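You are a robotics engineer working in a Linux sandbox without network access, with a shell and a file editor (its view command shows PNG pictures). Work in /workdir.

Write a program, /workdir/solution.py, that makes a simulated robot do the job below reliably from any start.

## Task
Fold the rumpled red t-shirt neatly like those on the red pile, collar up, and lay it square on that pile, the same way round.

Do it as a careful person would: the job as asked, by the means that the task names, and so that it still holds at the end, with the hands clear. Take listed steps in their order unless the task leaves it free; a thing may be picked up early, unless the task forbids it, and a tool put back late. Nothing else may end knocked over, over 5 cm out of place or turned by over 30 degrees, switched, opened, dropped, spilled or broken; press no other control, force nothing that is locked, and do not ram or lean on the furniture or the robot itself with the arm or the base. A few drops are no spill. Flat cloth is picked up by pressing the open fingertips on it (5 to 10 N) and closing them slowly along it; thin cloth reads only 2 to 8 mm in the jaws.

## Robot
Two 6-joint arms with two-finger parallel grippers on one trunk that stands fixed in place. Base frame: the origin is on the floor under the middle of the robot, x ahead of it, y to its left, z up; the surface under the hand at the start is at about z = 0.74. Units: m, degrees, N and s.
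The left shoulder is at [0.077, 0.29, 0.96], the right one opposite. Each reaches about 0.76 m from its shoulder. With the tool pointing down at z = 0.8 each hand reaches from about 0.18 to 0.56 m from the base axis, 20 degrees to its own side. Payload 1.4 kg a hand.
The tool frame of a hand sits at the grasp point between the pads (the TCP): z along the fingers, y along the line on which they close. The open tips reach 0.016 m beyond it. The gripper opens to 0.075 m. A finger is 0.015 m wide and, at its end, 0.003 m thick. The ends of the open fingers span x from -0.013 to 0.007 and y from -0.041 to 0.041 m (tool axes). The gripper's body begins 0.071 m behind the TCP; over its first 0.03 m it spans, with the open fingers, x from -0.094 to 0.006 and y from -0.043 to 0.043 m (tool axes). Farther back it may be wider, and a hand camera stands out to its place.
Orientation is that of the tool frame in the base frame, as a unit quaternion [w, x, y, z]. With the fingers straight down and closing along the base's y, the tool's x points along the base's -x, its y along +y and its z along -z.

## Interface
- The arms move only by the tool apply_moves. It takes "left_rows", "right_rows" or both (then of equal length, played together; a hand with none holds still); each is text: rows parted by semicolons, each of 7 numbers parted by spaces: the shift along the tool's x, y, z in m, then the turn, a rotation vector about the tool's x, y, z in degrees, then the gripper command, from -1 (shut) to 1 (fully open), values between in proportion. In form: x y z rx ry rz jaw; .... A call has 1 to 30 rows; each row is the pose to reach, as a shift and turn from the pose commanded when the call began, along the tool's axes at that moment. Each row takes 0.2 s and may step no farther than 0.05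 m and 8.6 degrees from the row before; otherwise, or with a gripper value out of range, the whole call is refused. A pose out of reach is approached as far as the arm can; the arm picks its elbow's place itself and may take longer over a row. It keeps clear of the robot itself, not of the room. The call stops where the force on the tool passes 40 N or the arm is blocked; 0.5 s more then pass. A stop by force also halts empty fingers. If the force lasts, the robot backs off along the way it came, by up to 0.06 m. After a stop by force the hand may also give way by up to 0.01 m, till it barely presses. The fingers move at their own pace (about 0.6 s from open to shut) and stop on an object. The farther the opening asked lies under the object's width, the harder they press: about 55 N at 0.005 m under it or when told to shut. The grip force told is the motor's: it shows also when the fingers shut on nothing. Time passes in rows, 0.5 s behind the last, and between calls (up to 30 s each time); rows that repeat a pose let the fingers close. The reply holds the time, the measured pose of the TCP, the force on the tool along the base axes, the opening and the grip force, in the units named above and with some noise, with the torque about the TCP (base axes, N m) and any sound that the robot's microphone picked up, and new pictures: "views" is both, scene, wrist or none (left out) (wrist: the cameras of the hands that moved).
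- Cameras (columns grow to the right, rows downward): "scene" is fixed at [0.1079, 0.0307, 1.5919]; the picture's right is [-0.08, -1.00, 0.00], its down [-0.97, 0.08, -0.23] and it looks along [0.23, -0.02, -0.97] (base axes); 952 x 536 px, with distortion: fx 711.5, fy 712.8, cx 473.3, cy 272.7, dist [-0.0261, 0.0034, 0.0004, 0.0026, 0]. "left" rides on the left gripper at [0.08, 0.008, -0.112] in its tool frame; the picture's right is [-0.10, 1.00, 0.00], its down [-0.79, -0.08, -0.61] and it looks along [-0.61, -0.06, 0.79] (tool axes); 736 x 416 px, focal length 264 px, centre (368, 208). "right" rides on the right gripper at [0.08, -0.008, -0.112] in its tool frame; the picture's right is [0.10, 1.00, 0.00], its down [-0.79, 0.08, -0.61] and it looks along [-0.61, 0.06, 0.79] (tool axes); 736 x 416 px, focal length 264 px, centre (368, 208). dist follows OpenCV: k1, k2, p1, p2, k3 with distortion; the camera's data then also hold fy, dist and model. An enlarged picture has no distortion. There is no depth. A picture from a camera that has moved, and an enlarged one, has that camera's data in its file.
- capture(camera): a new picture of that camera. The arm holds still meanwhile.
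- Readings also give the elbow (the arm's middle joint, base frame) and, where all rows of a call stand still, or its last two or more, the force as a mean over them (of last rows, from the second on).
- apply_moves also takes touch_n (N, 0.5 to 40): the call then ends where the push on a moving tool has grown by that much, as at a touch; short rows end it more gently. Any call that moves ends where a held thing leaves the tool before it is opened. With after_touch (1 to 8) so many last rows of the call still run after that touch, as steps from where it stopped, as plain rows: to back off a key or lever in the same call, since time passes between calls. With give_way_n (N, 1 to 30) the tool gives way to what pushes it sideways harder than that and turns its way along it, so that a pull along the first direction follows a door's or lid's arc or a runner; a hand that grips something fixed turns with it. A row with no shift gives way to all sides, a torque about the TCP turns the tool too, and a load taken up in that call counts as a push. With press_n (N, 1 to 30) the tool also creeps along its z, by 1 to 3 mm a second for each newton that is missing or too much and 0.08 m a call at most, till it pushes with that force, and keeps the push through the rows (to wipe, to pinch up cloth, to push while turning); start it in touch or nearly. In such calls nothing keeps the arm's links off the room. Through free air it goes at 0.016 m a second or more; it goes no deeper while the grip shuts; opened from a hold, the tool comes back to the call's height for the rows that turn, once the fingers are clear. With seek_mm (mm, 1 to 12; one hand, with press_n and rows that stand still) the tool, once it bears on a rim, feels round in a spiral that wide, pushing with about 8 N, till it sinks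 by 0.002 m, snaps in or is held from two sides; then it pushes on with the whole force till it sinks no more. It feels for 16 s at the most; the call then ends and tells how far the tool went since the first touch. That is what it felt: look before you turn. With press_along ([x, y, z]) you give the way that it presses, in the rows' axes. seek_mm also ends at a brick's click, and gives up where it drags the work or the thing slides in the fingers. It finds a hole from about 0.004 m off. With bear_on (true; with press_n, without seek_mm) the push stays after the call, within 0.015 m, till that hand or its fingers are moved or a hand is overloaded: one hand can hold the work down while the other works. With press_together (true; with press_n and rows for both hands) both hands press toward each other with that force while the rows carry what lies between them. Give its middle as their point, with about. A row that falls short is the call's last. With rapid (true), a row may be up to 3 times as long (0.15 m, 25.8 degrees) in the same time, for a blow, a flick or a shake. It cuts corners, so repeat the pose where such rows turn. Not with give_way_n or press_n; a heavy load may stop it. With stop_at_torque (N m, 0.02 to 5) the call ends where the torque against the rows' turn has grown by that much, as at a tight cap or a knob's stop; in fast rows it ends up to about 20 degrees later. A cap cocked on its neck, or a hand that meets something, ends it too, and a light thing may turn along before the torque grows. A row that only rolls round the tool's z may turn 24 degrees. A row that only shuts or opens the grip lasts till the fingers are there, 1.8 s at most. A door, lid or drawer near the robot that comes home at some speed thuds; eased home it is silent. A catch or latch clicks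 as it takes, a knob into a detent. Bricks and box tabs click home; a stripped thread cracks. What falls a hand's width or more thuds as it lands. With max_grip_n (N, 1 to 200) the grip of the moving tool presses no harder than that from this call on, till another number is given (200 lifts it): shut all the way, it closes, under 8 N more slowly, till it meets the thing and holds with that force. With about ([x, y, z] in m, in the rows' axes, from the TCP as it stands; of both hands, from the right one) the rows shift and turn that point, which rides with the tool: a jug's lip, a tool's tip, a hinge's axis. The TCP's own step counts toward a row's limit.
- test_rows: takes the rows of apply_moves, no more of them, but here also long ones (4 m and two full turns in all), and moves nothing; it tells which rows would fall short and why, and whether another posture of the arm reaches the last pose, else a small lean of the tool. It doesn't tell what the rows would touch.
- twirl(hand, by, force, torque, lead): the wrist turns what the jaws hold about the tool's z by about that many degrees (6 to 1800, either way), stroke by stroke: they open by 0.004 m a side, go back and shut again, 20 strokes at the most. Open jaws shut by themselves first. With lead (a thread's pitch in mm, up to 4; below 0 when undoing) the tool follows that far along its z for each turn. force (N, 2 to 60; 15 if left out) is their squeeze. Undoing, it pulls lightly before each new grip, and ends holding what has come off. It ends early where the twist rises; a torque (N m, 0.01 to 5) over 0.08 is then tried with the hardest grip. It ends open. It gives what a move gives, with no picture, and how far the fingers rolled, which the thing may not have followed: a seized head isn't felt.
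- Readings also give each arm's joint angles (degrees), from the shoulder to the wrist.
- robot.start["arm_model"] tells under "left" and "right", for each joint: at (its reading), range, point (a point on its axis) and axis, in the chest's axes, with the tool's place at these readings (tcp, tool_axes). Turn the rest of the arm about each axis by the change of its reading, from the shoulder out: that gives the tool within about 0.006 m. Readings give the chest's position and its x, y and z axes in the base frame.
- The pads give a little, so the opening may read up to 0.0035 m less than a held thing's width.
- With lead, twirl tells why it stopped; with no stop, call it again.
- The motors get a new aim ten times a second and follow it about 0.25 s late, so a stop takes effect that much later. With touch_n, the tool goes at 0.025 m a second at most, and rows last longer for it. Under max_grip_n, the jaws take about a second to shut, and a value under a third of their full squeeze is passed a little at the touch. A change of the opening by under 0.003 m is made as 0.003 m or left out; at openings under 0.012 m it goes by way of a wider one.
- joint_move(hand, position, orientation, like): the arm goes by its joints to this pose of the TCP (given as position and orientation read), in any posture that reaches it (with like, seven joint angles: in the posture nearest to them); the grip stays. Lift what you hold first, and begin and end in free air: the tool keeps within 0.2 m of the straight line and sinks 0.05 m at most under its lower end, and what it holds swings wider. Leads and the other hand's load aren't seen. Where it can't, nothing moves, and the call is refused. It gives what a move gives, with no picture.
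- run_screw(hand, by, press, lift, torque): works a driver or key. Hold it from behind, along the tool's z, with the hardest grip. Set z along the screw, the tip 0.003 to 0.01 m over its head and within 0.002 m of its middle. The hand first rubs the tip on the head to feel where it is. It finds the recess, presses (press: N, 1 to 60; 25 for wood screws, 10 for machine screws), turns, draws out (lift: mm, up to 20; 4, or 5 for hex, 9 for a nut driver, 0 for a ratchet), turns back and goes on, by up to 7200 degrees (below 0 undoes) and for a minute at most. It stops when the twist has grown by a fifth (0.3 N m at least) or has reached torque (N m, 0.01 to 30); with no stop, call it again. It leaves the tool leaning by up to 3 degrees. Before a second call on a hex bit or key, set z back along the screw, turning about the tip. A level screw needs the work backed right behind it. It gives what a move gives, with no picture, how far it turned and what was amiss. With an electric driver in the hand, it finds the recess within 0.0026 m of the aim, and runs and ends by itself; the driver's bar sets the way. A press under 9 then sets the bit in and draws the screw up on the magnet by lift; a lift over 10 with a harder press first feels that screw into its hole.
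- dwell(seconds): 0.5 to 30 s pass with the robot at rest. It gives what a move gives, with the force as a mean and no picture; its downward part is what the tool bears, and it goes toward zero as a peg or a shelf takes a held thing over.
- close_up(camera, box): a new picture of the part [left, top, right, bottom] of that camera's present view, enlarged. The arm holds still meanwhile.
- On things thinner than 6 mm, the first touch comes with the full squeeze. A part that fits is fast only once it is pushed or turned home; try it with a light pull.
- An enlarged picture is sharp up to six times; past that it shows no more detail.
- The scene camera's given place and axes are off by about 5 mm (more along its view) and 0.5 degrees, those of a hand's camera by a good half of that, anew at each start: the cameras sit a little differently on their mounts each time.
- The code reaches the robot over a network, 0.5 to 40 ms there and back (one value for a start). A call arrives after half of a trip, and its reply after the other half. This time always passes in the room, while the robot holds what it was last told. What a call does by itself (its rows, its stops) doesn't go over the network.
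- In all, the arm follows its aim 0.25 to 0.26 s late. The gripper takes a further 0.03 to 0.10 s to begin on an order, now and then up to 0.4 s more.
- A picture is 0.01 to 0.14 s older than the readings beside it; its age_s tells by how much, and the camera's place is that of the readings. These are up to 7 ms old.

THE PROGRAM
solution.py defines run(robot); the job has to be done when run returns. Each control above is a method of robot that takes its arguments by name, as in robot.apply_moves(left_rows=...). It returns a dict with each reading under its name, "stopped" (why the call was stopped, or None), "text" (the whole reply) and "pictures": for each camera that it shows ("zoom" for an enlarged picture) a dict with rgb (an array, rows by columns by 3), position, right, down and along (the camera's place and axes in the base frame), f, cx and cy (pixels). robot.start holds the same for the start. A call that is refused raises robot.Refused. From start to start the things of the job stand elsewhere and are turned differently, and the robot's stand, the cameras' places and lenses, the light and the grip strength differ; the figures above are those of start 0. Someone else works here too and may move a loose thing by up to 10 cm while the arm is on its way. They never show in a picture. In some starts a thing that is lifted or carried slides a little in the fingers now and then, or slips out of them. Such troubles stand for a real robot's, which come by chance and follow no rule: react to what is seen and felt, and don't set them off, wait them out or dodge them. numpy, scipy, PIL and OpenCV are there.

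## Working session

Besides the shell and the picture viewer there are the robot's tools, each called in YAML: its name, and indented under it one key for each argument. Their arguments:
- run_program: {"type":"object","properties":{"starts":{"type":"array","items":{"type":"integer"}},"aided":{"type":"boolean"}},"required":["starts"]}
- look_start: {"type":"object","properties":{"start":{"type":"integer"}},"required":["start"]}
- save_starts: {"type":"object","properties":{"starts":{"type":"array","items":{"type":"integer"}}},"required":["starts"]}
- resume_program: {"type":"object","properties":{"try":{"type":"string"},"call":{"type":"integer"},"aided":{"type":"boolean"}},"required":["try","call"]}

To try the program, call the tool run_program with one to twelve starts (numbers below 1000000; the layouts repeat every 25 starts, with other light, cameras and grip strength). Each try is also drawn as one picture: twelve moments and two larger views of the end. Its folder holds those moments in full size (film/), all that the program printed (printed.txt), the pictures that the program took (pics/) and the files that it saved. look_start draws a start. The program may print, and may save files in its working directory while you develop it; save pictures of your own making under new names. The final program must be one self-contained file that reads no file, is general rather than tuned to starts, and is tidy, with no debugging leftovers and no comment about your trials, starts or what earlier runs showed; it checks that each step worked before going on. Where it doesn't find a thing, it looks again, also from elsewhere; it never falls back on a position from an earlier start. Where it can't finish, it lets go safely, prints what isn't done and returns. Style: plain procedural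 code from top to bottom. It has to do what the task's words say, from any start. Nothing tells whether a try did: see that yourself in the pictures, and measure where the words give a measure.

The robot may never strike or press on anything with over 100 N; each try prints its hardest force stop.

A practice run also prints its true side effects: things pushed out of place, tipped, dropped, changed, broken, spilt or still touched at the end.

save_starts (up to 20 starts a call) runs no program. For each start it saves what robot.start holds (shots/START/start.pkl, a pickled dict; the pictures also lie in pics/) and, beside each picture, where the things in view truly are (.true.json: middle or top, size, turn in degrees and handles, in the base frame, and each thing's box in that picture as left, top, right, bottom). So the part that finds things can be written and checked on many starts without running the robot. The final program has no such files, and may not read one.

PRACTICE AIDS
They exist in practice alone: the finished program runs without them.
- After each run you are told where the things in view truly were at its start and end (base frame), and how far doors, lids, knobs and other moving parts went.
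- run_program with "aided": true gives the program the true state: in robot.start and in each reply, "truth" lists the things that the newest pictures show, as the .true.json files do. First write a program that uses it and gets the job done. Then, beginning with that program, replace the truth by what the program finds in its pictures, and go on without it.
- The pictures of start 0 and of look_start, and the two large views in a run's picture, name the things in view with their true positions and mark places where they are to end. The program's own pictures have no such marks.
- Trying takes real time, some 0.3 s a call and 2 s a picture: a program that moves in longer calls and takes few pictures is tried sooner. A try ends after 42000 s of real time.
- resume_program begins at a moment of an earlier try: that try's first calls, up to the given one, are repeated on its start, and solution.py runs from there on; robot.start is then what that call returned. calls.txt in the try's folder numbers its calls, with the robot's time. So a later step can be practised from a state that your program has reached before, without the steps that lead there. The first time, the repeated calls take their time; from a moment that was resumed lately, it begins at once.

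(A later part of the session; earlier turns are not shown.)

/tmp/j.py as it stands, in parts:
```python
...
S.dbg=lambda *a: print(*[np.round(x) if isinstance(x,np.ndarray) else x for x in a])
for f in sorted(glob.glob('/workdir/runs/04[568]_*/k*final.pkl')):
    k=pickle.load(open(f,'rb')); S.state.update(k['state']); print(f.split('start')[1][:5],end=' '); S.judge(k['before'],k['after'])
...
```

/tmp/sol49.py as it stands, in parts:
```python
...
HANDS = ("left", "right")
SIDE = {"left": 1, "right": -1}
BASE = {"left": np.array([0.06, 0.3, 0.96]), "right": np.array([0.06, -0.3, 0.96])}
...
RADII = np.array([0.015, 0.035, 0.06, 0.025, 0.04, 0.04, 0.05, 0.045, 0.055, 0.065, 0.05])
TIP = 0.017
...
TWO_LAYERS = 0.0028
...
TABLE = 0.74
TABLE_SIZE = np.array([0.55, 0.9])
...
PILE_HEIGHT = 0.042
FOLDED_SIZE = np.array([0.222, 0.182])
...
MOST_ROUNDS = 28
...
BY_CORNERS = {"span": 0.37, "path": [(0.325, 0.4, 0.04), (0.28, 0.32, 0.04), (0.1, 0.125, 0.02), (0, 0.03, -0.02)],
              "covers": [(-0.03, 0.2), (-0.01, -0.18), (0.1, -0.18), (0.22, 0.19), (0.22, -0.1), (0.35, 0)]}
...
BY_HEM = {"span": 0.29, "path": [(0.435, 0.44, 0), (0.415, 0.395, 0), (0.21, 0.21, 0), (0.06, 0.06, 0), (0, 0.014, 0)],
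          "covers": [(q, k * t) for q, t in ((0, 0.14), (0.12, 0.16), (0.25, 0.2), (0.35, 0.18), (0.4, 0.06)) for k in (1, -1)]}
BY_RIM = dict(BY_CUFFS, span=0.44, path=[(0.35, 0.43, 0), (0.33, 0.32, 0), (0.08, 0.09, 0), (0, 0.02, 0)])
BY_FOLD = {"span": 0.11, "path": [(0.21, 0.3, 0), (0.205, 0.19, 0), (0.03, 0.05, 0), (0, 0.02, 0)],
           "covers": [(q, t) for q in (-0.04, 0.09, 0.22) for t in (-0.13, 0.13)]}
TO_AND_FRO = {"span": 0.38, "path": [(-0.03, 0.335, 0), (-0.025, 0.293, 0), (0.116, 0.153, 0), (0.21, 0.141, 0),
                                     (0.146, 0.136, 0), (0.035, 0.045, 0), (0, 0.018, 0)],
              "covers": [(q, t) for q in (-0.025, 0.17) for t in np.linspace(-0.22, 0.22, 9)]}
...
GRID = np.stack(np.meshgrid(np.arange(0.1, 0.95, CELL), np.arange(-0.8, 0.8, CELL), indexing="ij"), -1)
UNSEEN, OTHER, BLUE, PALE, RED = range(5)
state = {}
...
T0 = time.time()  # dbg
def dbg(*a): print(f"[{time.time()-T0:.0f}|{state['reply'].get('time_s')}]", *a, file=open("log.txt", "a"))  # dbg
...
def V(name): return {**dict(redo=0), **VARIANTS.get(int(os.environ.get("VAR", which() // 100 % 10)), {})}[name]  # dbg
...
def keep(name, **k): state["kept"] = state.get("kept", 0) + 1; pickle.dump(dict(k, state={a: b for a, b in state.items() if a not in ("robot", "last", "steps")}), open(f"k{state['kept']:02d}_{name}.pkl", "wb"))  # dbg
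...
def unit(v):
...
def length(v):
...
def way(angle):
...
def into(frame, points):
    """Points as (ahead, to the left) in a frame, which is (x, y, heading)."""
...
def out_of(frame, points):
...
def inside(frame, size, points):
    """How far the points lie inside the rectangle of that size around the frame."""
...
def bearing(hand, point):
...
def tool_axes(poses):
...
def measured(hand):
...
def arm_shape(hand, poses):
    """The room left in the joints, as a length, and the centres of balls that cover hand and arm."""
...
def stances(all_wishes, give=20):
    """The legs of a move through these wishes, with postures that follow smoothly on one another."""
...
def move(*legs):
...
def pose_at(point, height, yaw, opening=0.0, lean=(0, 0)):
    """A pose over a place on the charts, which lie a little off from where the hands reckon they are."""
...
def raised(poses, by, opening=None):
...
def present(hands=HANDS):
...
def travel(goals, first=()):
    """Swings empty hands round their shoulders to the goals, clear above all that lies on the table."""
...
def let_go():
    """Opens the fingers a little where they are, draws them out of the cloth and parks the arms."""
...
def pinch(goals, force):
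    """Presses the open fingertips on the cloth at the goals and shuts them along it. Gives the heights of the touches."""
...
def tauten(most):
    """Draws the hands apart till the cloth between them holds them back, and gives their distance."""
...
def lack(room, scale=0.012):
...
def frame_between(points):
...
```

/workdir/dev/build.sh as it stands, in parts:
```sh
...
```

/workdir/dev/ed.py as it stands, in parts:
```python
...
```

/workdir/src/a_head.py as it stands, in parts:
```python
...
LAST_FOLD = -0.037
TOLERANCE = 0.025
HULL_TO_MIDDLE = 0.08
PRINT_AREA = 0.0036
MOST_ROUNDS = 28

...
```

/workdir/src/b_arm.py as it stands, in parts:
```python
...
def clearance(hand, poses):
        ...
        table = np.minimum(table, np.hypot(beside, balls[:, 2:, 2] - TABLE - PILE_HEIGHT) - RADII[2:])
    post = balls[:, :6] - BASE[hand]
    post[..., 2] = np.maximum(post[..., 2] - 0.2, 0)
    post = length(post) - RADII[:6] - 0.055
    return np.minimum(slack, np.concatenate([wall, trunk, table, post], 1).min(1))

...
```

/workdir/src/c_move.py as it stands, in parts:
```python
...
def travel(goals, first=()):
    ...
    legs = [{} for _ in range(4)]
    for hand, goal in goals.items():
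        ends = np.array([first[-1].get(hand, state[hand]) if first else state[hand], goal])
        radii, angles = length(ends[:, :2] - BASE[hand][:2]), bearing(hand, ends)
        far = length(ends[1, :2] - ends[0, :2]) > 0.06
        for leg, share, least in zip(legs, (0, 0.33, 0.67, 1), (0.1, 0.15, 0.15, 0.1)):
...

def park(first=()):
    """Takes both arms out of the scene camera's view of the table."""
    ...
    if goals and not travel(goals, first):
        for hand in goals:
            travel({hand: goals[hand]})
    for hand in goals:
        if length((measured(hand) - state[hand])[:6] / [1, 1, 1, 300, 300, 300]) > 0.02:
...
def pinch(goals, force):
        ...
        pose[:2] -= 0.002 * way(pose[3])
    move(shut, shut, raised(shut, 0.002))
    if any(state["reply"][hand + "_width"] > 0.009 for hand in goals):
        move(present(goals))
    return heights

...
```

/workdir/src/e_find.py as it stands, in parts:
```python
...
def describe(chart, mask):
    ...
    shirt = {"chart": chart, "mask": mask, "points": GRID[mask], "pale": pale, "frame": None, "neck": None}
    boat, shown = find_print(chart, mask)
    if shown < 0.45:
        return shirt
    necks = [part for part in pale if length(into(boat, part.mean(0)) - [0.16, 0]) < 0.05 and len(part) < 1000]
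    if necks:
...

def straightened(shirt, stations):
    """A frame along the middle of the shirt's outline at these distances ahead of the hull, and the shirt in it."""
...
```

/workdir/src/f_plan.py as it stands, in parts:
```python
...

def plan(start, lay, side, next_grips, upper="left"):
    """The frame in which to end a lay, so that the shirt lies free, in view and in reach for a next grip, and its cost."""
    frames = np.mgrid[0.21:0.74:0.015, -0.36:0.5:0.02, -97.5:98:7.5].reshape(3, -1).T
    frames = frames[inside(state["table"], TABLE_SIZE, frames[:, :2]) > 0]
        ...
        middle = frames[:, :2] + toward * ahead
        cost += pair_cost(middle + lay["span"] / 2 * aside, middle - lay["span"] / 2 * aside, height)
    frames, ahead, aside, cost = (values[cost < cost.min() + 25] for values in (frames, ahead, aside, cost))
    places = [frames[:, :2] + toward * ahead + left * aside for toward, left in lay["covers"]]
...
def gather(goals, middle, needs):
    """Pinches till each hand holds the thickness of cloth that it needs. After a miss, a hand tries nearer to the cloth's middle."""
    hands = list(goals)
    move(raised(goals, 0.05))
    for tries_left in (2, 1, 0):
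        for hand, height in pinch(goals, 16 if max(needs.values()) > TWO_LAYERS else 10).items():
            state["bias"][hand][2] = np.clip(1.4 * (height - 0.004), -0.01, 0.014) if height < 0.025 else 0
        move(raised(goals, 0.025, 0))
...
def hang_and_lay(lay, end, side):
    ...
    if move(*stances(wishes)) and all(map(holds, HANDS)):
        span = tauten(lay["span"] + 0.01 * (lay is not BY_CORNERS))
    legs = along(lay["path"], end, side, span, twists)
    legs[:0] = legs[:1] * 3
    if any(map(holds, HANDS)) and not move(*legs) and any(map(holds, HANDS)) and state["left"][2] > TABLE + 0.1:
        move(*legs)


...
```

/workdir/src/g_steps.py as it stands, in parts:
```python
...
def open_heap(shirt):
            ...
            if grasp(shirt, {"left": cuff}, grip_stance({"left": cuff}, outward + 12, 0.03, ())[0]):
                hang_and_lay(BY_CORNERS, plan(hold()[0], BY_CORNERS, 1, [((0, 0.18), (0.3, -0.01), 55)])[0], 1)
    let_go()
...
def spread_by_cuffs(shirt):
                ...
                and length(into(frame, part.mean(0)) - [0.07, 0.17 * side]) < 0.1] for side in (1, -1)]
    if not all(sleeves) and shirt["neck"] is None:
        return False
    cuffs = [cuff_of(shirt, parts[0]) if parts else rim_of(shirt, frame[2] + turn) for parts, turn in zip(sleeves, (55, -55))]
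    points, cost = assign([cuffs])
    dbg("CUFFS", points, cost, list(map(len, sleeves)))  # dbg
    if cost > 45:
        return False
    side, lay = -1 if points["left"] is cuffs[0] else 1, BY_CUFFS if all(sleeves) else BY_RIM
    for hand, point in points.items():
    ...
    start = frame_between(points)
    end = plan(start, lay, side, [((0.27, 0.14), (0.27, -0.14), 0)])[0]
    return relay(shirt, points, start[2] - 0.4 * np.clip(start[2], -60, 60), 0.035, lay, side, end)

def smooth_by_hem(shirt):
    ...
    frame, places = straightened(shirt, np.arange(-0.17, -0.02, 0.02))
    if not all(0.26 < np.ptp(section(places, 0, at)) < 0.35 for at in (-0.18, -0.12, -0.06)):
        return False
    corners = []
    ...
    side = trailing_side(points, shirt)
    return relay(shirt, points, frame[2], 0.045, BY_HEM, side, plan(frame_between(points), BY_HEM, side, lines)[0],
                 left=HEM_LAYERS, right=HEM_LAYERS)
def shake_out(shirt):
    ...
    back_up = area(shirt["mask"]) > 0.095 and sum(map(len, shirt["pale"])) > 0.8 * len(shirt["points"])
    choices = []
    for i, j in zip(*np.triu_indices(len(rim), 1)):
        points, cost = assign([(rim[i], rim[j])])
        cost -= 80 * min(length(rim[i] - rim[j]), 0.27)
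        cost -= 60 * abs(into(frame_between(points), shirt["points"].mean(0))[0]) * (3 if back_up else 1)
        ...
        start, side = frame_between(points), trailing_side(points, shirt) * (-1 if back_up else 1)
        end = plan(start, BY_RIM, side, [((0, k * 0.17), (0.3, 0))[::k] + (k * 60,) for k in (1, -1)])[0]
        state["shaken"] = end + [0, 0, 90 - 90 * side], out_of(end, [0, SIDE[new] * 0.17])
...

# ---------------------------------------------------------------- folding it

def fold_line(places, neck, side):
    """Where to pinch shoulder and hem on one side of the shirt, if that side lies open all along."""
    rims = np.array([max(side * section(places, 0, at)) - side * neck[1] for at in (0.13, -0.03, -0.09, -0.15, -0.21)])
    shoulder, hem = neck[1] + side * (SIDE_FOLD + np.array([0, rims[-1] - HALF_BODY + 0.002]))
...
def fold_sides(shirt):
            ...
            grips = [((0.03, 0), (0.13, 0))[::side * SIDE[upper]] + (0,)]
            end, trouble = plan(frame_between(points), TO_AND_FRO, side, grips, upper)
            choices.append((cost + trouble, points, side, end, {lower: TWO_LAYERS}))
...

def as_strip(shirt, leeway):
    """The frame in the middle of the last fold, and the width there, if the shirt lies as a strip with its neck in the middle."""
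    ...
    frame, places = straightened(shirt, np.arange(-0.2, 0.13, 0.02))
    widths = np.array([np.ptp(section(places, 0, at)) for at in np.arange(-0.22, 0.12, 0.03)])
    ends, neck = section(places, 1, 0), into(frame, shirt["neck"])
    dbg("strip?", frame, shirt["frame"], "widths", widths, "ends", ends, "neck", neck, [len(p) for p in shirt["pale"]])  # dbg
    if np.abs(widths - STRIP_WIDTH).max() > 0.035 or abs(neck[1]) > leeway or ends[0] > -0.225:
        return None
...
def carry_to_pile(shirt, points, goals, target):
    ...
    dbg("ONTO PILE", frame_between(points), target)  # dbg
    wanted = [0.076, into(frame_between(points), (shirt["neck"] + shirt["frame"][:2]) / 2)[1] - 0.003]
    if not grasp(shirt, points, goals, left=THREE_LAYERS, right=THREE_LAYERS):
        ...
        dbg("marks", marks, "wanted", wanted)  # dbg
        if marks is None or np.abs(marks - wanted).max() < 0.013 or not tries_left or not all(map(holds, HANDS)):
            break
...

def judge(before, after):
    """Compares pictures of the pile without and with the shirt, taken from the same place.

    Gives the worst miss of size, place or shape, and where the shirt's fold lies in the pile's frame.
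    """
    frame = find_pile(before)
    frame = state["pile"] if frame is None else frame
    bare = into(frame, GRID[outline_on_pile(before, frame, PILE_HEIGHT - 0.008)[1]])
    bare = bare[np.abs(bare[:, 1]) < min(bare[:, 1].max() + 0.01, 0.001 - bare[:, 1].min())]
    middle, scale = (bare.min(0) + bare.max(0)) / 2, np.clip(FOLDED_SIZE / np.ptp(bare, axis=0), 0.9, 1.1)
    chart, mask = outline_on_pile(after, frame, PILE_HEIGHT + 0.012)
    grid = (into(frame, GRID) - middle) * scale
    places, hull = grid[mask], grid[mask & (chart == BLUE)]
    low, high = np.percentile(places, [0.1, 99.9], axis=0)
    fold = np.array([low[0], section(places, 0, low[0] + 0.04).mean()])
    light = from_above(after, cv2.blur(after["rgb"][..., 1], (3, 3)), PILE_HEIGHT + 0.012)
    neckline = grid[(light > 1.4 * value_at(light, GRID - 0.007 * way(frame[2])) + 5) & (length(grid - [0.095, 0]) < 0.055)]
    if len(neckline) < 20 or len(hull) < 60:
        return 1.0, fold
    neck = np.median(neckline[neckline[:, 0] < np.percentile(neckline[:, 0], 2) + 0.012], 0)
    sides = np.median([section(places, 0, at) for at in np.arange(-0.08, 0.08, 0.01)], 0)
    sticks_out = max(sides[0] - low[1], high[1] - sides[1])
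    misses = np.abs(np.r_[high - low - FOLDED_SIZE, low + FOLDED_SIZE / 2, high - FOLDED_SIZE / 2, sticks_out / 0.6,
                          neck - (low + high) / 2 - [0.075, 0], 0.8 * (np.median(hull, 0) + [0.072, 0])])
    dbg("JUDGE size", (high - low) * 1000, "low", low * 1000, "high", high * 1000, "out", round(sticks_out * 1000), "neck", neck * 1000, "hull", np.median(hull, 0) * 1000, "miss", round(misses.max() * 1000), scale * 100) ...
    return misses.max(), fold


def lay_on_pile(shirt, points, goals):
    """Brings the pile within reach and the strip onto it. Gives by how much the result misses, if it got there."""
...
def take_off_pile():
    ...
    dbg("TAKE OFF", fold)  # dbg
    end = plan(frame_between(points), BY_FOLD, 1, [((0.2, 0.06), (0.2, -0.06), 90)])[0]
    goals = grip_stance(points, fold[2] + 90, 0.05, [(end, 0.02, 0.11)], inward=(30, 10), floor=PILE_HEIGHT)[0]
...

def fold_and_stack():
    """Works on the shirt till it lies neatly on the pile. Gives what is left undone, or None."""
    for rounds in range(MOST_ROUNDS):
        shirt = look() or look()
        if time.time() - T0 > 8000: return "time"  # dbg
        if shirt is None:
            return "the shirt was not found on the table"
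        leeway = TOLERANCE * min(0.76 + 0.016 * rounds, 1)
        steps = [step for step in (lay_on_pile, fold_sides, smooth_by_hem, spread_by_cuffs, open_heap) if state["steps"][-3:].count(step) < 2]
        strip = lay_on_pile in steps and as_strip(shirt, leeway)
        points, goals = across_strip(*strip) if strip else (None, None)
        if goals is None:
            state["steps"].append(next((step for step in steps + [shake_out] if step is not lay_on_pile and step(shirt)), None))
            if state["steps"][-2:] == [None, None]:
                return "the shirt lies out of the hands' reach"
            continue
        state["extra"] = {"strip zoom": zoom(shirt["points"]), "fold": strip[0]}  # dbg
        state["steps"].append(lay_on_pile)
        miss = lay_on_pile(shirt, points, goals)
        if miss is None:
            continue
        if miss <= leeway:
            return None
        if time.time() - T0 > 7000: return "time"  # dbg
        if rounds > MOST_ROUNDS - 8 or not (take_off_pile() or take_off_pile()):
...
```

```bash
cd /workdir && awk -F'[][|]' '$2>=1367 && $2<=1741' runs/049_start2022/log.txt | dev/f 220 | tail -7; echo; awk -F'[][|]' '$2>=1160 && $2<=1240' runs/049_start2019/log.txt | dev/f 190; echo;  awk -F'[][|]' '$2>=2802 && $2<=3200' runs/049_start2014/log.txt | dev/f 190; grep -l "leant" runs/04*/log.txt; tail -12 runs/049_start2019/calls.txt | cut -c1-300; grep -n "joint" dev/mock.py | head; python3 -c "
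import pickle; d=pickle.load(open('shots/0/start.pkl','rb')); print([k for k in d])"
```

```text
[1426|98.0] |r [.258 .142 .745] [-6 -10 -.] e=[-1 1 5] F=[-2.2 -4.6 6.0] w=.0432 
[1456|99.6] |l [.216 .408 .742] [9 -16 -4] e=[-6 -5 3] F=[1.5 -.1 1.4] w=.0034 |r [.257 .149 .745] [-6 -11 1] e=[. 8 4] F=[.2 -1.2 5.6] w=.0048 
[1471|100.3] |l [.223 .41 .766] [9 -15 -4] e=[-2 -4 1] F=[3.1 -.2 -2.9] w=.0034 |r [.259 .148 .764] [-6 -11 1] e=[. 8 -1] F=[-4.5 -5.4 .9] w=.0048 
[1560|105.3] |l [.706 .323 1.174] [-67 80 7] e=[. -9 -3] F=[-1.3 -1.3 2.6] w=.0034 |r [.603 .081 1.178] [-47 59 50] e=[-1 3 -4] F=[-9.1 -2.7 -6.7] w=.0044 
[1674|112.0] |l [.447 .43 .894] [-21 6 -.] e=[-2 -3 -2] F=[2.7 -.6 1.0] w=.0034 |r [.355 .191 .903] [-37 17 18] e=[3 3 2] F=[.4 -.7 -.8] w=.0044 
[1712|113.8] |l [.3 .495 .751] [-21 -. -.] e=[-1 1 1] F=[.8 -.3 1.0] w=.0034 |r [.207 .254 .758] [-35 1 11] e=[3 4 3] F=[-4.2 -12.0 2.1] w=.0044 
[1740|118.5] |l [.2 .559 .959] [-8 -. .] e=[. -1 -1] F=[.3 -.5 -1.8] w=.0343 |r [.139 -.583 .96] [-36 . .] e=[-1 -3 -.] F=[2.3 -5.6 .9] w=.0337 ['the left upper arm leant on something up to 7 N']

[1161|79.9] |l [.569 .462 1.147] [2 55 18] e=[. . .] F=[-8.9 -2.8 -6.5] w=.0021 |r [.628 .221 1.15] [-49 79 61] e=[. . .] F=[.2 .1 -.9] w=.0027 ['right hand out of reach approached as far as
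[1161|79.9] !! tight right [.63 .229 1.184 -53.163 83.427 62.483 .] -.018
[1177|80.8] |l [.578 .467 1.156] [-. 57 19] e=[. . .] F=[-7.5 -2.5 -5.5] w=.0021 |r [.628 .221 1.148] [-49 78 61] e=[. . .] F=[1.3 .5 -5.0] w=.0027 ['right hand out of reach approached as fa
[1177|80.8] !! tight right [.63 .229 1.184 -53.163 83.427 62.483 .] -.018
[1191|81.6] |l [.583 .47 1.161] [-1 58 19] e=[. . .] F=[-5.7 -1.7 -3.7] w=.0021 |r [.625 .221 1.158] [-49 80 61] e=[. . .] F=[1.5 -.5 -2.0] w=.0027 ['right hand out of reach approached as fa
[1191|81.6] !! tight right [.625 .221 1.164 -48.799 79.559 61.42 .028] -.012
[1232|87.2] |l [.204 .56 .958] [-1 1 .] e=[. . .] F=[.0 -.3 -.1] w=.0339 |r [.238 -.798 .917] [-55 7 -17] e=[. . .] F=[-.4 -.6 -.5] w=.0336 ['stops so far: 1' 'stopped in row 23 (right hand)
[1237|89.0] |l [.201 .56 .96] [-1 . -.] e=[1 . .] F=[-.7 -2.0 -1.2] w=.0348 ['stops so far: 1']
[1238|89.7] |r [.239 -.798 .916] [-55 7 -17] e=[. . .] F=[-3.1 6.0 -7.3] w=.0 ['right hand out of reach approached as far as the arm can: row 1 (row 1: joint 3 4 at its end (1 is at the shou
[1240|90.5] |r [.239 -.799 .917] [-55 7 -17] e=[. . .] F=[-.9 3.0 -2.7] w=.0 ['right hand out of reach approached as far as the arm can: row 1 (row 1: joint 3 4 at its end (1 is at the shoul

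[2802|218.9] pile felt [.652 .034] [.67 .039] .001328 False
[2802|218.9] ONTO PILE [.388 .258 -64.714] [.664 .035 45.929]
[2808|221.6] |l [.477 .308 .803] [25 . -.] e=[1 -1 3] F=[2.3 -.3 2.2] w=.075 |r [.279 .216 .804] [28 10 20] e=[2 . 4] F=[-5.3 -10.3 1.2] w=.0747 
[2809|221.6] register left offset [-.01 -.002 .] [-.3 -.9 -1.2] fit .89
[2810|221.6] register right offset [-.003 .01 .004] [-2.2 2.4 -.5] fit .55
[2813|223.1] |l [.43 .28 .79] [26 -18 -10] e=[. . -.] F=[4.3 -.3 .6] w=.075 |r [.332 .24 .792] [30 30 18] e=[-. -2 2] F=[-5.2 -11.9 .0] w=.0747 
[2820|223.9] |l [.431 .28 .774] [25 -21 -10] e=[. . .] F=[-9.1 -.9 2.2] w=.075 |r [.333 .243 .768] [30 30 18] e=[. . .] F=[3.6 8.4 -1.1] w=.0747 ['left hand out of reach approached as far as
[2842|225.2] |l [.43 .281 .765] [25 -23 -10] e=[. . .] F=[-5.5 .4 .6] w=.0 |r [.332 .241 .763] [30 30 18] e=[. -1 -2] F=[4.0 11.7 .1] w=.0136 
[2862|226.4] |l [.421 .279 .765] [25 -23 -10] e=[-2 1 -1] F=[4.8 1.5 -1.7] w=.0601 
[2862|226.4] !! arms .002
[2887|227.7] |l [.419 .28 .749] [25 -23 -10] e=[-4 1 7] F=[.0 .6 6.0] w=.0601 
[2887|227.7] !! arms .003
[2913|229.1] |l [.415 .278 .749] [26 -24 -11] e=[-7 . 6] F=[-8.2 -1.3 4.7] w=.0056 
[2927|229.8] |l [.421 .279 .766] [25 -23 -10] e=[-3 1 1] F=[9.9 .9 -3.0] w=.0047 
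[3050|236.1] |l [.664 .129 1.011] [99 77 .] e=[-4 3 -11] F=[-3.2 1.9 .0] w=.0043 |r [.752 .072 1.041] [132 76 62] e=[-12 19 12] F=[-16.0 -4.1 3.0] w=.0019 
[3163|240.6] |l [.557 .014 .801] [81 71 -38] e=[1 3 -1] F=[2.1 -1.9 2.0] w=.0043 |r [.641 -.051 .804] [136 18 22] e=[-11 12 -4] F=[9.5 6.2 -.6] w=.0019 
[3166|240.6] marks [.086 .017] wanted [.076 np.float64(.009323217131565198)]
runs/043_start513/log.txt
runs/049_start2014/log.txt
runs/049_start2022/log.txt
52 81.6 s apply_moves
53 87.2 s apply_moves
54 89.0 s apply_moves
55 89.7 s apply_moves
56 90.5 s apply_moves
57 91.2 s apply_moves
58 91.2 s capture
59 93.0 s apply_moves
60 93.7 s apply_moves
61 93.7 s capture
62 95.4 s apply_moves
63 96.2 s apply_moves
['stopped', 'text', 'time_s', 'left_position', 'left_orientation', 'left_contact_force', 'left_torque', 'left_width', 'left_grasp_force', 'left_joint angles', 'left_elbow', 'right_position', 'right_orientation', 'right_contact_force', 'right_torque', 'right_width', 'right_grasp_force', 'right_joint angles', 'right_elbow', 'chest position', 'chest axes', 'pictures', 'arm_model']
```

```bash
cd /workdir && cat > /tmp/gp.py <<'E'
import re,glob,sys,numpy as np
sys.path.insert(0,'/workdir'); import solution as S
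num=lambda s:[float(x) for x in re.findall(r'-?\d+\.?\d*(?:e-?\+?\d+)?',s)]
R=[]
for d in sorted(glob.glob('/workdir/runs/04*')):
    try: L=open(d+'/log.txt').read().split('\n')
    except: continue
    for l in L:
        m=re.findall(r'\|([lr]) (\[.*?w=[\d.]+)',l)
        if len(m)==2:
            p=[np.r_[num(x[1])[:6],0] for x in m]
            a,b=S.arm_shape('left',p[0])[1][0],S.arm_shape('right',p[1])[1][0]
            G=S.length(a[:,None]-b[None])-S.RADII-S.RADII[:,None]
            ev='meet the other' in l or 'leant' in l
            if G.min()<0.012 or ev: R.append((round(G.min()*1000),d[-13:],l[:12],tuple(map(int,np.unravel_index(G.argmin(),G.shape))),num(m[0][1])[12],'EVENT' if ev else ''))
seen=set()
for r in sorted(R):
    if (r[1],r[3],r[5]) not in seen: print(*r)
    seen.add((r[1],r[3],r[5]))
E
python3 /tmp/gp.py
```

```text
-1 045_start1000 [1754|87.2]  (6, 8) 0.037 
3 046_start1100 [2954|109.1] (6, 8) 0.0036 
4 /044_start700 [2014|117.4] (2, 2) 0.0749 
4 /045_start913 [5046|178.7] (2, 2) 0.0074 
4 048_start1309 [3524|125.3] (9, 5) 0.075 
5 /043_start513 [4991|116.1] (8, 6) 0.0304 
5 045_start1001 [1849|92.0]  (8, 6) 0.0374 
5 049_start2014 [2842|225.2] (9, 5) 0.0 
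6 /045_start915 [1842|87.8]  (8, 6) 0.0367 
7 /044_start901 [1852|98.5]  (8, 6) 0.0307 
7 046_start1100 [2912|108.1] (6, 7) 0.0036 
7 048_start1306 [3864|125.0] (2, 2) 0.0748 
8 /043_start513 [6090|160.9] (2, 3) 0.0068 
8 /044_start700 [1575|88.1]  (8, 6) 0.0308 
8 /044_start905 [4116|211.7] (2, 2) 0.0299 
8 048_start1702 [3084|91.0]  (8, 5) 0.038 
8 048_start1715 [5002|175.5] (6, 8) 0.0365 
9 /044_start905 [2711|139.8] (2, 3) 0.0076 
9 046_start1213 [2483|91.8]  (6, 7) 0.0367 
9 049_start2008 [1655|131.5] (2, 3) 0.0746 
9 049_start2014 [2820|223.9] (9, 5) 0.075 EVENT
10 /043_start302 [4222|87.9]  (8, 6) 0.0307 
10 /044_start905 [2538|132.6] (5, 3) 0.0749 
11 /041_start100 [1870|86.8]  (2, 2) 0.0726 
11 /043_start405 [5434|130.8] (2, 3) 0.0064 
11 045_start1005 [4410|170.8] (2, 3) 0.075 
11 048_start1309 [4074|134.8] (3, 2) 0.0065 
12 /043_start300 [4772|124.8] (2, 2) 0.0599 
12 /043_start504 [5275|122.1] (2, 3) 0.007 
12 048_start1702 [4328|148.1] (2, 3) 0.049 
12 049_start2014 [3050|236.1] (3, 5) 0.0043 
12 049_start2014 [5605|417.7] (8, 2) 0.0019 EVENT
73 049_start2014 [6088|460.2] (10, 3) 0.0459 EVENT
85 049_start2014 [5708|423.2] (2, 0) 0.0019 EVENT
325 /043_start513 [3671|64.7]  (2, 2) 0.0022 EVENT
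578 049_start2022 [1740|118.5] (10, 10) 0.0343 EVENT
```

```bash
cd /workdir && python3 - <<'E'
import sys; sys.path.insert(0,'dev')
from ed import *
sub('a','MOST_ROUNDS = 28','MOST_ROUNDS = 36')
sub('b','''    post = balls[:, :6] - BASE[hand]
    post[..., 2] = np.maximum(post[..., 2] - 0.2, 0)
    post = length(post) - RADII[:6] - 0.055
    return np.minimum(slack, np.concatenate([wall, trunk, table, post], 1).min(1))''','''    posts = balls[:, :6, None] - list(BASE.values())
    posts[..., 2] = np.maximum(posts[..., 2] - 0.2, 0)
    posts = length(posts).min(2) - RADII[:6] - 0.055
    return np.minimum(slack, np.concatenate([wall, trunk, table, posts], 1).min(1))''')
sub('c','''def park(first=()):''','''def unwind(hand, goal):
    """Brings an arm that is caught in a wrong posture to the goal by its joints."""
    robot, axes = state["robot"], tool_axes(goal)[0]
    try:
        state["reply"] = robot.joint_move(hand=hand, position=(goal[:3] - TIP * axes[:, 2]).tolist(), like=list(robot.start[hand + "_joint angles"]),
                                          orientation=np.roll(Rotation.from_matrix(axes).as_quat(), 1).tolist())
        dbg("!! unwound", hand, measured(hand), goal, state["reply"]["text"])  # dbg
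        state[hand] = np.r_[(measured(hand) if state["reply"]["stopped"] else goal)[:6], state[hand][6]]
    except robot.Refused as refusal:
        print("A move was refused:", refusal)


def park(first=()):''','''        for hand in goals:
            travel({hand: goals[hand]})
''','''        for hand, goal in goals.items():
            if not travel({hand: goal}):
                unwind(hand, goal)
''','''    move(shut, shut, raised(shut, 0.002))
    if any(state["reply"][hand + "_width"] > 0.009 for hand in goals):
        move(present(goals))
''','''    move(shut, shut, raised(shut, 0.002))
    if any(state["reply"][hand + "_width"] > 0.009 for hand in goals):
        move(raised(present(goals), 0, 0))
''')
sub('e','''    boat, shown = find_print(chart, mask)
    if shown < 0.45:''','''    boat, shown = find_print(chart, mask)
    if shown < 0.45:
        boat, shown = find_print(chart, patches(shrunk(grown(mask, 16), 16) | mask, 0)[0])
    if shown < 0.45:''')
fn('straightened','''
def sections_in_view(shirt, frame, stations):
    """Those of the distances ahead at which both rims of the shirt are seen, and where the rims lie there."""
    places = into(frame, shirt["points"])
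    rims = np.array([section(places, 0, at) for at in stations])
    outside = out_of(frame, np.dstack([np.c_[stations, stations], rims + [-0.005, 0.005]]))
    seen = (value_at(shirt["chart"], outside) != UNSEEN).all(1)
    return (stations[seen], rims[seen]) if seen.sum() > 2 else (stations, rims)


def straightened(shirt, stations):
    """A frame along the middle of the shirt's outline at these distances ahead of the hull, and the shirt in it."""
    frame = shirt["frame"]
    for _ in range(2):
        seen, rims = sections_in_view(shirt, frame, stations)
        slope, aside = np.polyfit(seen, rims.mean(1), 1)
        frame = np.r_[out_of(frame, [0, aside]), frame[2] + np.degrees(np.arctan(slope))]
    return frame, into(frame, shirt["points"])
''')
sub('f','''def plan(start, lay, side, next_grips, upper="left"):
    """The frame in which to end a lay, so that the shirt lies free, in view and in reach for a next grip, and its cost."""
''','''def plan(points, lay, side, next_grips, upper="left"):
    """Where to end a lay begun at the places, so that the shirt lies free, in view and in reach for a next grip, and the cost."""
    start, held = frame_between(points), length((points["left"] - points["right"])[:2])
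''','''        cost += pair_cost(middle + lay["span"] / 2 * aside, middle - lay["span"] / 2 * aside, height)
''','''        spans = (held, min(held + 0.1, lay["span"])) if lay is BY_RIM else [lay["span"]]
        cost += np.max([pair_cost(middle + span / 2 * aside, middle - span / 2 * aside, height) for span in spans], 0)
''','''        span = tauten(lay["span"] + 0.01 * (lay is not BY_CORNERS))
''','''        span = tauten(min(lay["span"], span + 0.1) if lay is BY_RIM else lay["span"] + 0.01 * (lay is not BY_CORNERS))
''','''    if any(map(holds, HANDS)) and not move(*legs) and any(map(holds, HANDS)) and state["left"][2] > TABLE + 0.1:
        move(*legs)
''','''    for skipped in (0, 4, -2, -1):
        if not any(map(holds, HANDS)) or move(*legs[skipped:]) or state["left"][2] < TABLE + 0.06:
            break
''','''        for hand, height in pinch(goals, 16 if max(needs.values()) > TWO_LAYERS else 10).items():
            state["bias"]''','''        heights = pinch(goals, 16 if max(needs.values()) > TWO_LAYERS else 10)
        if not heights:
            for hand, goal in goals.items():
                goal[:2] += 0.007 * SIDE[hand] * unit((state["left"] - state["right"])[:2])
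            continue
        for hand, height in heights.items():
            state["bias"]''','''    """Pinches till each hand holds the thickness of cloth that it needs. After a miss, a hand tries nearer to the cloth's middle."""
''','''    """Pinches till each hand holds the thickness of cloth that it needs.

    After a miss, a hand tries nearer to the cloth's middle. Hands that are in each other's way try farther apart.
    """
''')
sub('g','plan(hold()[0], BY_CORNERS','plan(present(), BY_CORNERS',
'''    if not all(sleeves) and shirt["neck"] is None:
        return False
''','''    if not all(sleeves) and shirt["neck"] is None or not any(sleeves) and state["steps"][-1:] != [lay_on_pile]:
        return False
''','''    if cost > 45:
        return False
    side, lay =''','''    if cost > 45 or length(cuffs[0] - cuffs[1]) < 0.14:
        return False
    side, lay =''','''    end = plan(start, lay, side, [((0.27, 0.14), (0.27, -0.14), 0)])[0]
    return relay(shirt, points, start[2] - 0.4 * np.clip(start[2], -60, 60), 0.035, lay, side, end)''',
'''    end = plan(points, lay, side, [((0.27, 0.14), (0.27, -0.14), 0)])[0]
    return relay(shirt, points, start[2] - 0.4 * np.clip(start[2], -60, 60), 0.035 if any(sleeves) else 0.018, lay, side, end)''',
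'plan(frame_between(points), BY_HEM','plan(points, BY_HEM','plan(start, BY_RIM','plan(points, BY_RIM','plan(frame_between(points), TO_AND_FRO','plan(points, TO_AND_FRO','plan(frame_between(points), BY_FOLD','plan(points, BY_FOLD',
'''    if not all(0.26 < np.ptp(section(places, 0, at)) < 0.35 for at in (-0.18, -0.12, -0.06)):
''','''    widths = np.ptp(sections_in_view(shirt, frame, np.arange(-0.18, -0.05, 0.02))[1], axis=1)
    if widths.min() < 0.255 or widths.max() > 0.35:
''','(0.13, -0.03, -0.09, -0.15, -0.21)','(0.13, -0.03, -0.09, -0.15, -0.195)',
'''    choices = []
    for line in (fold_line(places, neck, side) for side in (1, -1)):
        for upper, lower in (HANDS, HANDS[::-1]) if line is not None else ():
''','''    lines = [line for line in (fold_line(places, neck, side) for side in (1, -1)) if line is not None]
    if len(lines) < 2 and state["steps"][-1:] != [smooth_by_hem]:
        return False
    choices = []
    for line in lines:
        for upper, lower in (HANDS, HANDS[::-1]):
''','''def as_strip(shirt, leeway):''','def as_strip(shirt):',
'''    widths = np.array([np.ptp(section(places, 0, at)) for at in np.arange(-0.22, 0.12, 0.03)])
''','''    widths = np.ptp(sections_in_view(shirt, frame, np.arange(-0.21, 0.1, 0.03))[1], axis=1)
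''','abs(neck[1]) > leeway or','abs(neck[1]) > 0.022 or','wanted = [0.076,','wanted = [0.071,','max() < 0.013 or','max() < 0.012 or',
'''# ---------------------------------------------------------------- folding it
''','''def draw_near(shirt):
    """Drags the shirt with one hand to where both hands can reach it."""
    places = GRID[::10, ::10].reshape(-1, 2)
    cost = sum(reach_cost(hand, places - [0.08, 0]) + (length(places - BASE[hand][:2]) / 0.3) ** 2 for hand in HANDS)
    cost += lack(inside(state["table"], TABLE_SIZE, places) - 0.12) + lack(-inside(state["pile"], FOLDED_SIZE, places) - 0.14)
    end = places[cost.argmin()]
    choices = [(hand, rim_of(shirt, angle)) for hand in HANDS for angle in range(0, 360, 30)]
    for hand, point in sorted(choices, key=lambda c: reach_cost(*c, 0, bearing(*c)) + 30 * length(c[1] - end)):
        goals = grip_stance({hand: point}, bearing(hand, point), 0.04, ())[0]
        if goals is None:
            continue
        dbg("DRAW", hand, point, end)  # dbg
        if grasp(shirt, {hand: point}, goals):
            yaw = state[hand][3] + bearing(hand, end) - bearing(hand, point)
            move(*stances({hand: pose_at(at, height, yaw)} for at, height in ((point, 0.07), ((point + end) / 2, 0.15), (end, 0.04))))
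        let_go()
        return True
    return False


# ---------------------------------------------------------------- folding it
''')
fn('judge','''
def judge(before, after):
    """Compares pictures of the pile without and with the shirt, taken from the same place.

    Gives the worst miss of size, place or shape as a share of what is allowed, and where the fold lies on the pile.
    """
    frame = find_pile(before)
    frame = state["pile"] if frame is None else frame
    bare = into(frame, GRID[outline_on_pile(before, frame, PILE_HEIGHT - 0.008)[1]])
    bare = bare[np.abs(bare[:, 1]) < min(bare[:, 1].max() + 0.01, 0.001 - bare[:, 1].min())]
    middle, scale = (bare.min(0) + bare.max(0)) / 2, np.clip(FOLDED_SIZE / np.ptp(bare, axis=0), 0.9, 1.1)
    chart, mask = outline_on_pile(after, frame, PILE_HEIGHT + 0.016)
    grid = (into(frame, GRID) - middle) * scale
    places, hull = grid[mask], grid[mask & (chart == BLUE)]
    low, high = np.transpose([np.percentile(places[:, 0], [0.5, 99.5]), np.percentile(places[:, 1], [0.1, 99.9])])
    fold = np.array([low[0], section(places, 0, low[0] + 0.04).mean()])
    light = from_above(after, cv2.blur(after["rgb"][..., 1], (3, 3)), PILE_HEIGHT + 0.016)
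    neckline = grid[(light > 1.4 * value_at(light, GRID - 0.007 * way(frame[2])) + 5) & (length(grid - [0.09, 0]) < 0.055)]
    if len(neckline) < 20 or len(hull) < 60:
        return np.inf, fold
    neck = np.median(neckline[neckline[:, 0] < np.percentile(neckline[:, 0], 2) + 0.012], 0)
    sides = np.median([section(places, 0, at) for at in np.arange(-0.08, 0.08, 0.01)], 0)
    sticks_out = max(sides[0] - low[1], high[1] - sides[1])
    misses = np.abs(np.r_[high - low - FOLDED_SIZE, low + FOLDED_SIZE / 2, high - FOLDED_SIZE / 2,
                          neck - (low + high) / 2 - [0.073, 0], 0.9 * (np.median(hull, 0) + [0.075, 0])])
    dbg("JUDGE size", (high - low) * 1000, "low", low * 1000, "high", high * 1000, "out", round(sticks_out * 1000), "neck", neck * 1000, "hull", np.median(hull, 0) * 1000, "miss", round(misses.max() * 1000), scale * 100)  # dbg
    return max(misses.max() / MOST_MISS, sticks_out / MOST_STICKING_OUT), fold
''')
sub('a','TOLERANCE = 0.025\n','MOST_MISS = 0.025\nMOST_STICKING_OUT = 0.015\n')
fn('lay_on_pile','''
def lay_on_pile(shirt):
    """Brings the pile within reach and a shirt that lies as a strip onto it, and notes how neatly it lies there."""
    strip = as_strip(shirt)
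    points, goals = across_strip(*strip) if strip else (None, None)
    if goals is None:
        return False
    state["extra"] = {"strip zoom": zoom(shirt["points"]), "fold": strip[0]}  # dbg
    slide_pile(berth())
    post = {"right": overlook("right", state["pile"], FOLDED_SIZE + 0.06)}
    travel(post)
    before = take_picture("right")
    target = np.r_[(feel_for_pile() + state["pile"][:2] + state["offset"] / 2) / 2, state["pile"][2] - 1]
    state["covered"] = carry_to_pile(shirt, points, goals, target)
    let_go()
    if state["covered"]:
        state["extra"]["zoom"] = zoom(out_of(state["pile"], [(a, b) for a in (-0.14, 0.14) for b in (-0.13, 0.13)]))  # dbg
        travel(post)
        state["miss"], fold = judge(before, take_picture("right"))
        keep("final", before=before, after=state["last"], **state.pop("extra"))  # dbg
        state["fold"] = np.r_[out_of(target, np.clip(fold, [-0.12, -0.03], [-0.1, 0.03])), target[2]]
    return True
''')
fn('fold_and_stack','''
def fold_and_stack():
    """Takes the most advanced step that the shirt is ready for, till it lies neatly on the pile. Gives what is left undone, or None."""
    for rounds_left in range(MOST_ROUNDS, 0, -1):
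        shirt = look() or look()
        if time.time() - T0 > 6300: return "time"  # dbg
        if shirt is None:
            return "the shirt was not found on the table"
        steps = [step for step in (lay_on_pile, fold_sides, smooth_by_hem, spread_by_cuffs, open_heap) if state["steps"][-3:].count(step) < 2]
        taken = next((step for step in steps + [shake_out, draw_near] if step(shirt)), None)
        if state["misfits"] != 1 or taken is None:
            state["steps"].append(taken)
        if state["steps"][-2:] == [None, None]:
            return "the shirt lies out of the hands' reach"
        if not state["covered"]:
            continue
        if V("redo") and state["steps"].count(lay_on_pile) == 1: state["miss"] = 9  # dbg
        if state["miss"] <= 1:
            return None
        if time.time() - T0 > 5000: return "time"  # dbg
        if rounds_left < 10 or not (take_off_pile() or take_off_pile()):
            return "the shirt is on the pile, but does not lie neatly"
    return "the shirt is not folded and lies on the table"
''')
E
dev/build.sh; sed -i 's/04\[568\]_/04[5689]_/' /tmp/j.py; python3 /tmp/j.py | grep JUDGE | dev/f 200; cat dev/mock.py | head -120
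```

```text
1000/ JUDGE size [213 200] low [-111 -87] high [102 113] out 10 neck [59 -26] hull [-80 -5] miss 39 [101 100]
1001/ JUDGE size [216 205] low [-111 -95] high [105 110] out 13 neck [65 -1] hull [-71 -5] miss 23 [99 98]
1005/ JUDGE size [225 189] low [-127 -101] high [98 89] out 6 neck [59 -11] hull [-84 8] miss 16 [100 98]
911/k JUDGE size [219 210] low [-117 -101] high [103 109] out 7 neck [64 -6] hull [-67 -4] miss 28 [100 99]
913/k JUDGE size [223 194] low [-117 -91] high [106 103] out 5 neck [87 32] hull [-53 8] miss 26 [102 102]
915/k JUDGE size [217 194] low [-118 -85] high [98 109] out 12 neck [69 2] hull [-71 4] miss 18 [99 98]
1100/ JUDGE size [219 196] low [-106 -95] high [113 100] out 6 neck [76 -16] hull [-64 -3] miss 19 [102 101]
1122/ JUDGE size [233 188] low [-114 -85] high [118 103] out 7 neck [95 26] hull [-56 25] miss 23 [109 107]
1202/ JUDGE size [222 198] low [-115 -97] high [107 101] out 12 neck [82 -4] hull [-63 10] miss 16 [99 99]
1203/ JUDGE size [227 198] low [-119 -91] high [108 107] out 8 neck [69 2] hull [-76 -13] miss 16 [98 99]
1213/ JUDGE size [215 197] low [-115 -99] high [100 98] out 16 neck [78 13] hull [-67 24] miss 21 [102 100]
1306/ JUDGE size [216 184] low [-113 -92] high [103 92] out 6 neck [60 1] hull [-79 11] miss 10 [101 98]
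1309/ JUDGE size [225 197] low [-114 -84] high [111 113] out 1 neck [82 36] hull [-62 55] miss 49 [102 103]
1312/ JUDGE size [221 178] low [-114 -92] high [107 86] out 2 neck [68 13] hull [-78 6] miss 16 [100 99]
1702/ JUDGE size [230 184] low [-117 -84] high [113 100] out 1 neck [84 24] hull [-70 19] miss 17 [101 99]
1715/ JUDGE size [215 203] low [-115 -85] high [100 117] out 5 neck [65 3] hull [-80 10] miss 26 [100 100]
1715/ JUDGE size [227 192] low [-117 -93] high [111 99] out 10 neck [67 -7] hull [-75 4] miss 10 [100 100]
2008/ JUDGE size [230 199] low [-116 -97] high [114 103] out 5 neck [71 23] hull [-69 6] miss 20 [103 103]
2013/ JUDGE size [236 194] low [-116 -94] high [120 100] out 9 neck [69 10] hull [-70 11] miss 14 [103 103]
2013/ JUDGE size [226 196] low [-115 -89] high [110 108] out 6 neck [79 9] hull [-62 22] miss 19 [103 103]
2014/ JUDGE size [233 209] low [-113 -88] high [120 121] out 2 neck [83 23] hull [-57 14] miss 30 [91 96]
2020/ JUDGE size [232 199] low [-115 -105] high [117 95] out 14 neck [74 13] hull [-68 8] miss 18 [95 95]
2020/ JUDGE size [240 207] low [-115 -97] high [125 110] out 16 neck [70 2] hull [-65 26] miss 25 [96 95]
2022/ JUDGE size [247 200] low [-114 -95] high [133 105] out 3 neck [73 8] hull [-64 3] miss 25 [109 106]
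"""mock robot: kinematic, with flat textures for the cloth. usage: mock.py start [v]"""
import sys,os,json,time; sys.path.insert(0,'/workdir/dev'); sys.path.insert(0,'/workdir')
import numpy as np, cv2, u
from scipy.spatial.transform import Rotation as Rot
import solution as S
def tex(f,z,frame,seed):
    p=u.load(f); rgb=S.from_above(p,p['rgb'],z); L=np.log(cv2.GaussianBlur(rgb.astype(np.float32),(0,0),.6)+4)
    R=L[...,0]-L[...,1]-.55*(L[...,1]-L[...,2])
    m=[m for m in S.patches(R>0.2,0.01) if S.value_at(m,np.array(seed))][0]
    return np.dstack([rgb,m.astype(np.uint8)*255]),np.array(frame,float)
R='/workdir/runs/'
TEX=dict(heap=tex('/workdir/shots/0/pics/000_scene.png',0.01,(0.372,0.009,0),(0.37,0)),
 pile=tex('/workdir/shots/19/pics/000_scene.png',0.042,(0.658,0.028,46),(0.658,0.026)),
 pulled=tex(R+'022_start125/pics/015_scene.png',0.006,(0.39,0.17,0),(0.4,0.05)),
 U=tex(R+'022_start125/pics/015_scene.png',0.006,(0.26,0.02,0),(0.4,0.05)),
 A=tex(R+'022_start125/pics/027_scene.png',0.006,(0.572,0.1,0),(0.4,0.05)),
 flat=tex(R+'022_start125/pics/036_scene.png',0.006,(0.212,0.1,0),(0.4,0.05)),
 strip=tex(R+'030_start100/pics/051_scene.png',0.006,(0.48,0.026,-35),(0.42,0.06)),
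 packet=tex(sorted(u.glob.glob(R+'043_start302/pics/*_scene.png'))[-1],0.05,(0.28,-0.24,0),(0.38,-0.247)))
class Robot:
    Refused=ValueError
    def __init__(s,n):
        st=u.start(n); s.start=st; s.t=0; s.onpile=False; s.early=False; s.last=None; s.calls=0; s.rng=np.random.default_rng(n)
        s.P={h:[np.array(st[h+'_position']),Rot.from_quat(np.roll(st[h+'_orientation'],-1)).as_matrix()] for h in S.HANDS}; s.w={h:0.075 for h in S.HANDS}
        s.mount={h:((st['pictures'][h]['position']-s.P[h][0])@s.P[h][1],S.camera_axes(st['pictures'][h])@s.P[h][1]) for h in S.HANDS}
        T=[t for c in ('scene','right','left') for t in json.load(open(f'/workdir/shots/{n%25}/pics/000_{c}.true.json'))['things']]
        p=max((t for t in T if t['name'].startswith('folded')),key=lambda t:t['centre'][2]); h=[t for t in T if t['name']=='red t-shirt'][0]
        s.pile=np.r_[p['centre'][:2],p['yaw']+90]; s.table=np.r_[S.out_of(np.r_[s.pile[:2],round(s.pile[2]/45)*45],(0.057,0.297)),round(s.pile[2]/45)*45]
        h0=[t for t in json.load(open('/workdir/shots/0/pics/000_scene.true.json'))['things'] if t['name']=='red t-shirt'][0]
        a=lambda h:S.heading(np.array(h['own_corners'][3])-h['own_corners'][2])
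        s.heap=np.r_[h['centre'][:2],S.wrap(a(h)-a(h0))]; s.cloth=('heap',s.heap,(1,1)); s.err={h:Rot.from_rotvec(s.rng.normal(0,0.04,3)).as_matrix() for h in S.HANDS}; s.off=np.r_[s.rng.normal(0,0.008,2),0]
    def rep(s):
        r=dict(time_s=round(s.t,1),stopped=None,text='',pictures={})
        for h in S.HANDS:
            r.update({h+'_position':list(s.P[h][0]),h+'_orientation':list(np.roll(Rot.from_matrix(s.P[h][1]).as_quat(),1)),h+'_width':max(s.w[h],0.006),h+'_contact_force':[0,0,17]})
        return r
    def tip(s,h): return s.P[h][0]+S.TIP*s.P[h][1][:,2]
    def apply_moves(s,**k):
        rows={h:[np.array(x.split(),float) for x in k[h+'_rows'].split(';')] for h in S.HANDS if h+'_rows' in k}; P0=dict(s.P); n=len(next(iter(rows.values())))
        for i in range(n):
            both=all(w<1e-3 for w in s.w.values())
            for h in rows:
                v=rows[h][i]; p,A=P0[h]; new=[p+A@v[:3],A@Rot.from_rotvec(np.radians(v[3:6])).as_matrix()]
                assert np.linalg.norm(new[0]-s.P[h][0])<0.05*(1+k['rapid']) and np.degrees(Rot.from_matrix(new[1].T@s.P[h][1]).magnitude())<8.6*(1+k['rapid']),(new,s.P[h])
                s.P[h]=new; s.w[h]=(v[6]+1)*0.0375
            fr=S.frame_between({h:s.tip(h) for h in S.HANDS})
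            q=S.into(s.pile,s.tip('right')[:2])
            if s.tip('right')[2]<0.76 and abs(q[0])<0.1 and abs(q[1]+0.007)<0.097: s.pile=np.r_[S.out_of(s.pile,[0,q[1]+0.007-np.sign(q[1])*0.097]),s.pile[2]]
            if s.cloth[0]=='heap' and s.w['right']<1e-3 and s.tip('right')[2]<0.75: s.cloth=('pulled',s.heap,(1,1))
            if s.w['left']>1e-3: s.early=False
            if both and s.tip('left')[2]>0.85 and not s.early: s.last=fr
            if both and s.tip('left')[2]<0.745 and s.cloth[0]=='flat': s.up=1 if S.into(s.cloth[1],s.tip('left')[:2])[0]>0.2 else -1
            if both and s.last is not None and (s.w['left']>1e-3 or s.cloth[0] in ('flat','strip') and i==n-1 and s.tip('left')[2]<0.8 and not s.early):
                side=np.sign(S.into(fr,s.last[:2])[0]); nx=dict(pulled='U',U='A',A='flat',flat='strip',strip='packet',packet='packet' if s.onpile else 'strip')[s.cloth[0]]
                if s.cloth[0]=='packet' and nx=='strip': s.cloth=(nx,np.r_[S.out_of(fr,[side*0.195,side*0.075]),fr[2]+90*side],(1.13,1))
                else: s.cloth=(nx,fr,(side*-1.13*-1*-1,s.up) if nx=='strip' else (1,1))
                s.onpile=nx=='packet' and S.inside(s.pile,S.FOLDED_SIZE,fr[:2])>-0.02
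                s.last=None; s.early=s.w['left']<1e-3
                if s.onpile: print('   landed',S.into(s.pile,fr[:2]),round(fr[2]-s.pile[2],1))
        s.t+=0.2*n+0.5; s.calls+=1; return s.rep()
    def capture(s,camera,**k):
        t0=time.process_time(); p=dict(s.start['pictures'][camera]); pos=p['position']+s.off; A=S.camera_axes(p)
        if camera!='scene':
            q,M=s.P[camera]; p['position']=q+M@s.mount[camera][0]; A=s.mount[camera][1]@M.T; p['right'],p['down'],p['along']=A
            pos=q+s.err[camera]@(p['position']-q); A=A@s.err[camera].T
        else: p['dist']=np.zeros(5); p['fy']=p['f']
        H,W=p['rgb'].shape[:2]; v,c=np.indices((H,W)); d=np.dstack([(c-p['cx'])/p['f'],(v-p['cy'])/p['f'],np.ones((H,W))])@A
        at=lambda z: pos[:2]+d[...,:2]*(pos[2]-S.TABLE-z)/np.maximum(-d[...,2:],1e-3)
        im=np.where((S.inside(s.table,S.TABLE_SIZE,at(0))>0)[...,None],np.uint8([185,175,150]),np.uint8([130,120,105]))
        for (name,fr,mir),z in ((('pile',s.pile,(1,1)),0.042),(s.cloth,0.05 if s.onpile else 0.006)):
            T,f0=TEX[name]; g=((S.out_of(f0,S.into(fr,at(z))*mir)-S.GRID[0,0])/S.CELL).astype(np.float32)
            w=cv2.remap(T,g[...,1],g[...,0],cv2.INTER_LINEAR); im=np.where(w[...,3:]>128,w[...,:3],im)
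        p['rgb']=im; r=s.rep(); r['pictures']={camera:p}; s.pics.append(cv2.resize(im[...,::-1],(368,208))); s.rt+=time.process_time()-t0; return r
    def close_up(s,**k): return dict(pictures=dict(zoom={}))
for n in map(int,sys.argv[1].split(',')):
    os.makedirs(f'/tmp/dry_start{n}',exist_ok=True); os.chdir(f'/tmp/dry_start{n}'); open('log.txt','w'); S.state.clear(); S.keep=lambda *a,**k:0
    r=Robot(n); r.pics=[]; r.rt=0; t=time.process_time(); print('== start',n,'pile',r.pile,'heap',r.heap,'off',r.off)
    try: S.run(r)
    finally:
        print('   sim',round(r.t,1),'calls',r.calls,'cpu',round(time.process_time()-t-r.rt,1),flush=True); u.tile(r.pics,5,'/workdir/pics/a.png')
        os.system("grep -E '!!|plan|SHAKE|search|filled|ONTO|stance|slid|JUDGE|TAKE|UNDO|held w|marks' log.txt|cut -c1-200" if len(sys.argv)<3 else "cut -c1-240 log.txt")
```

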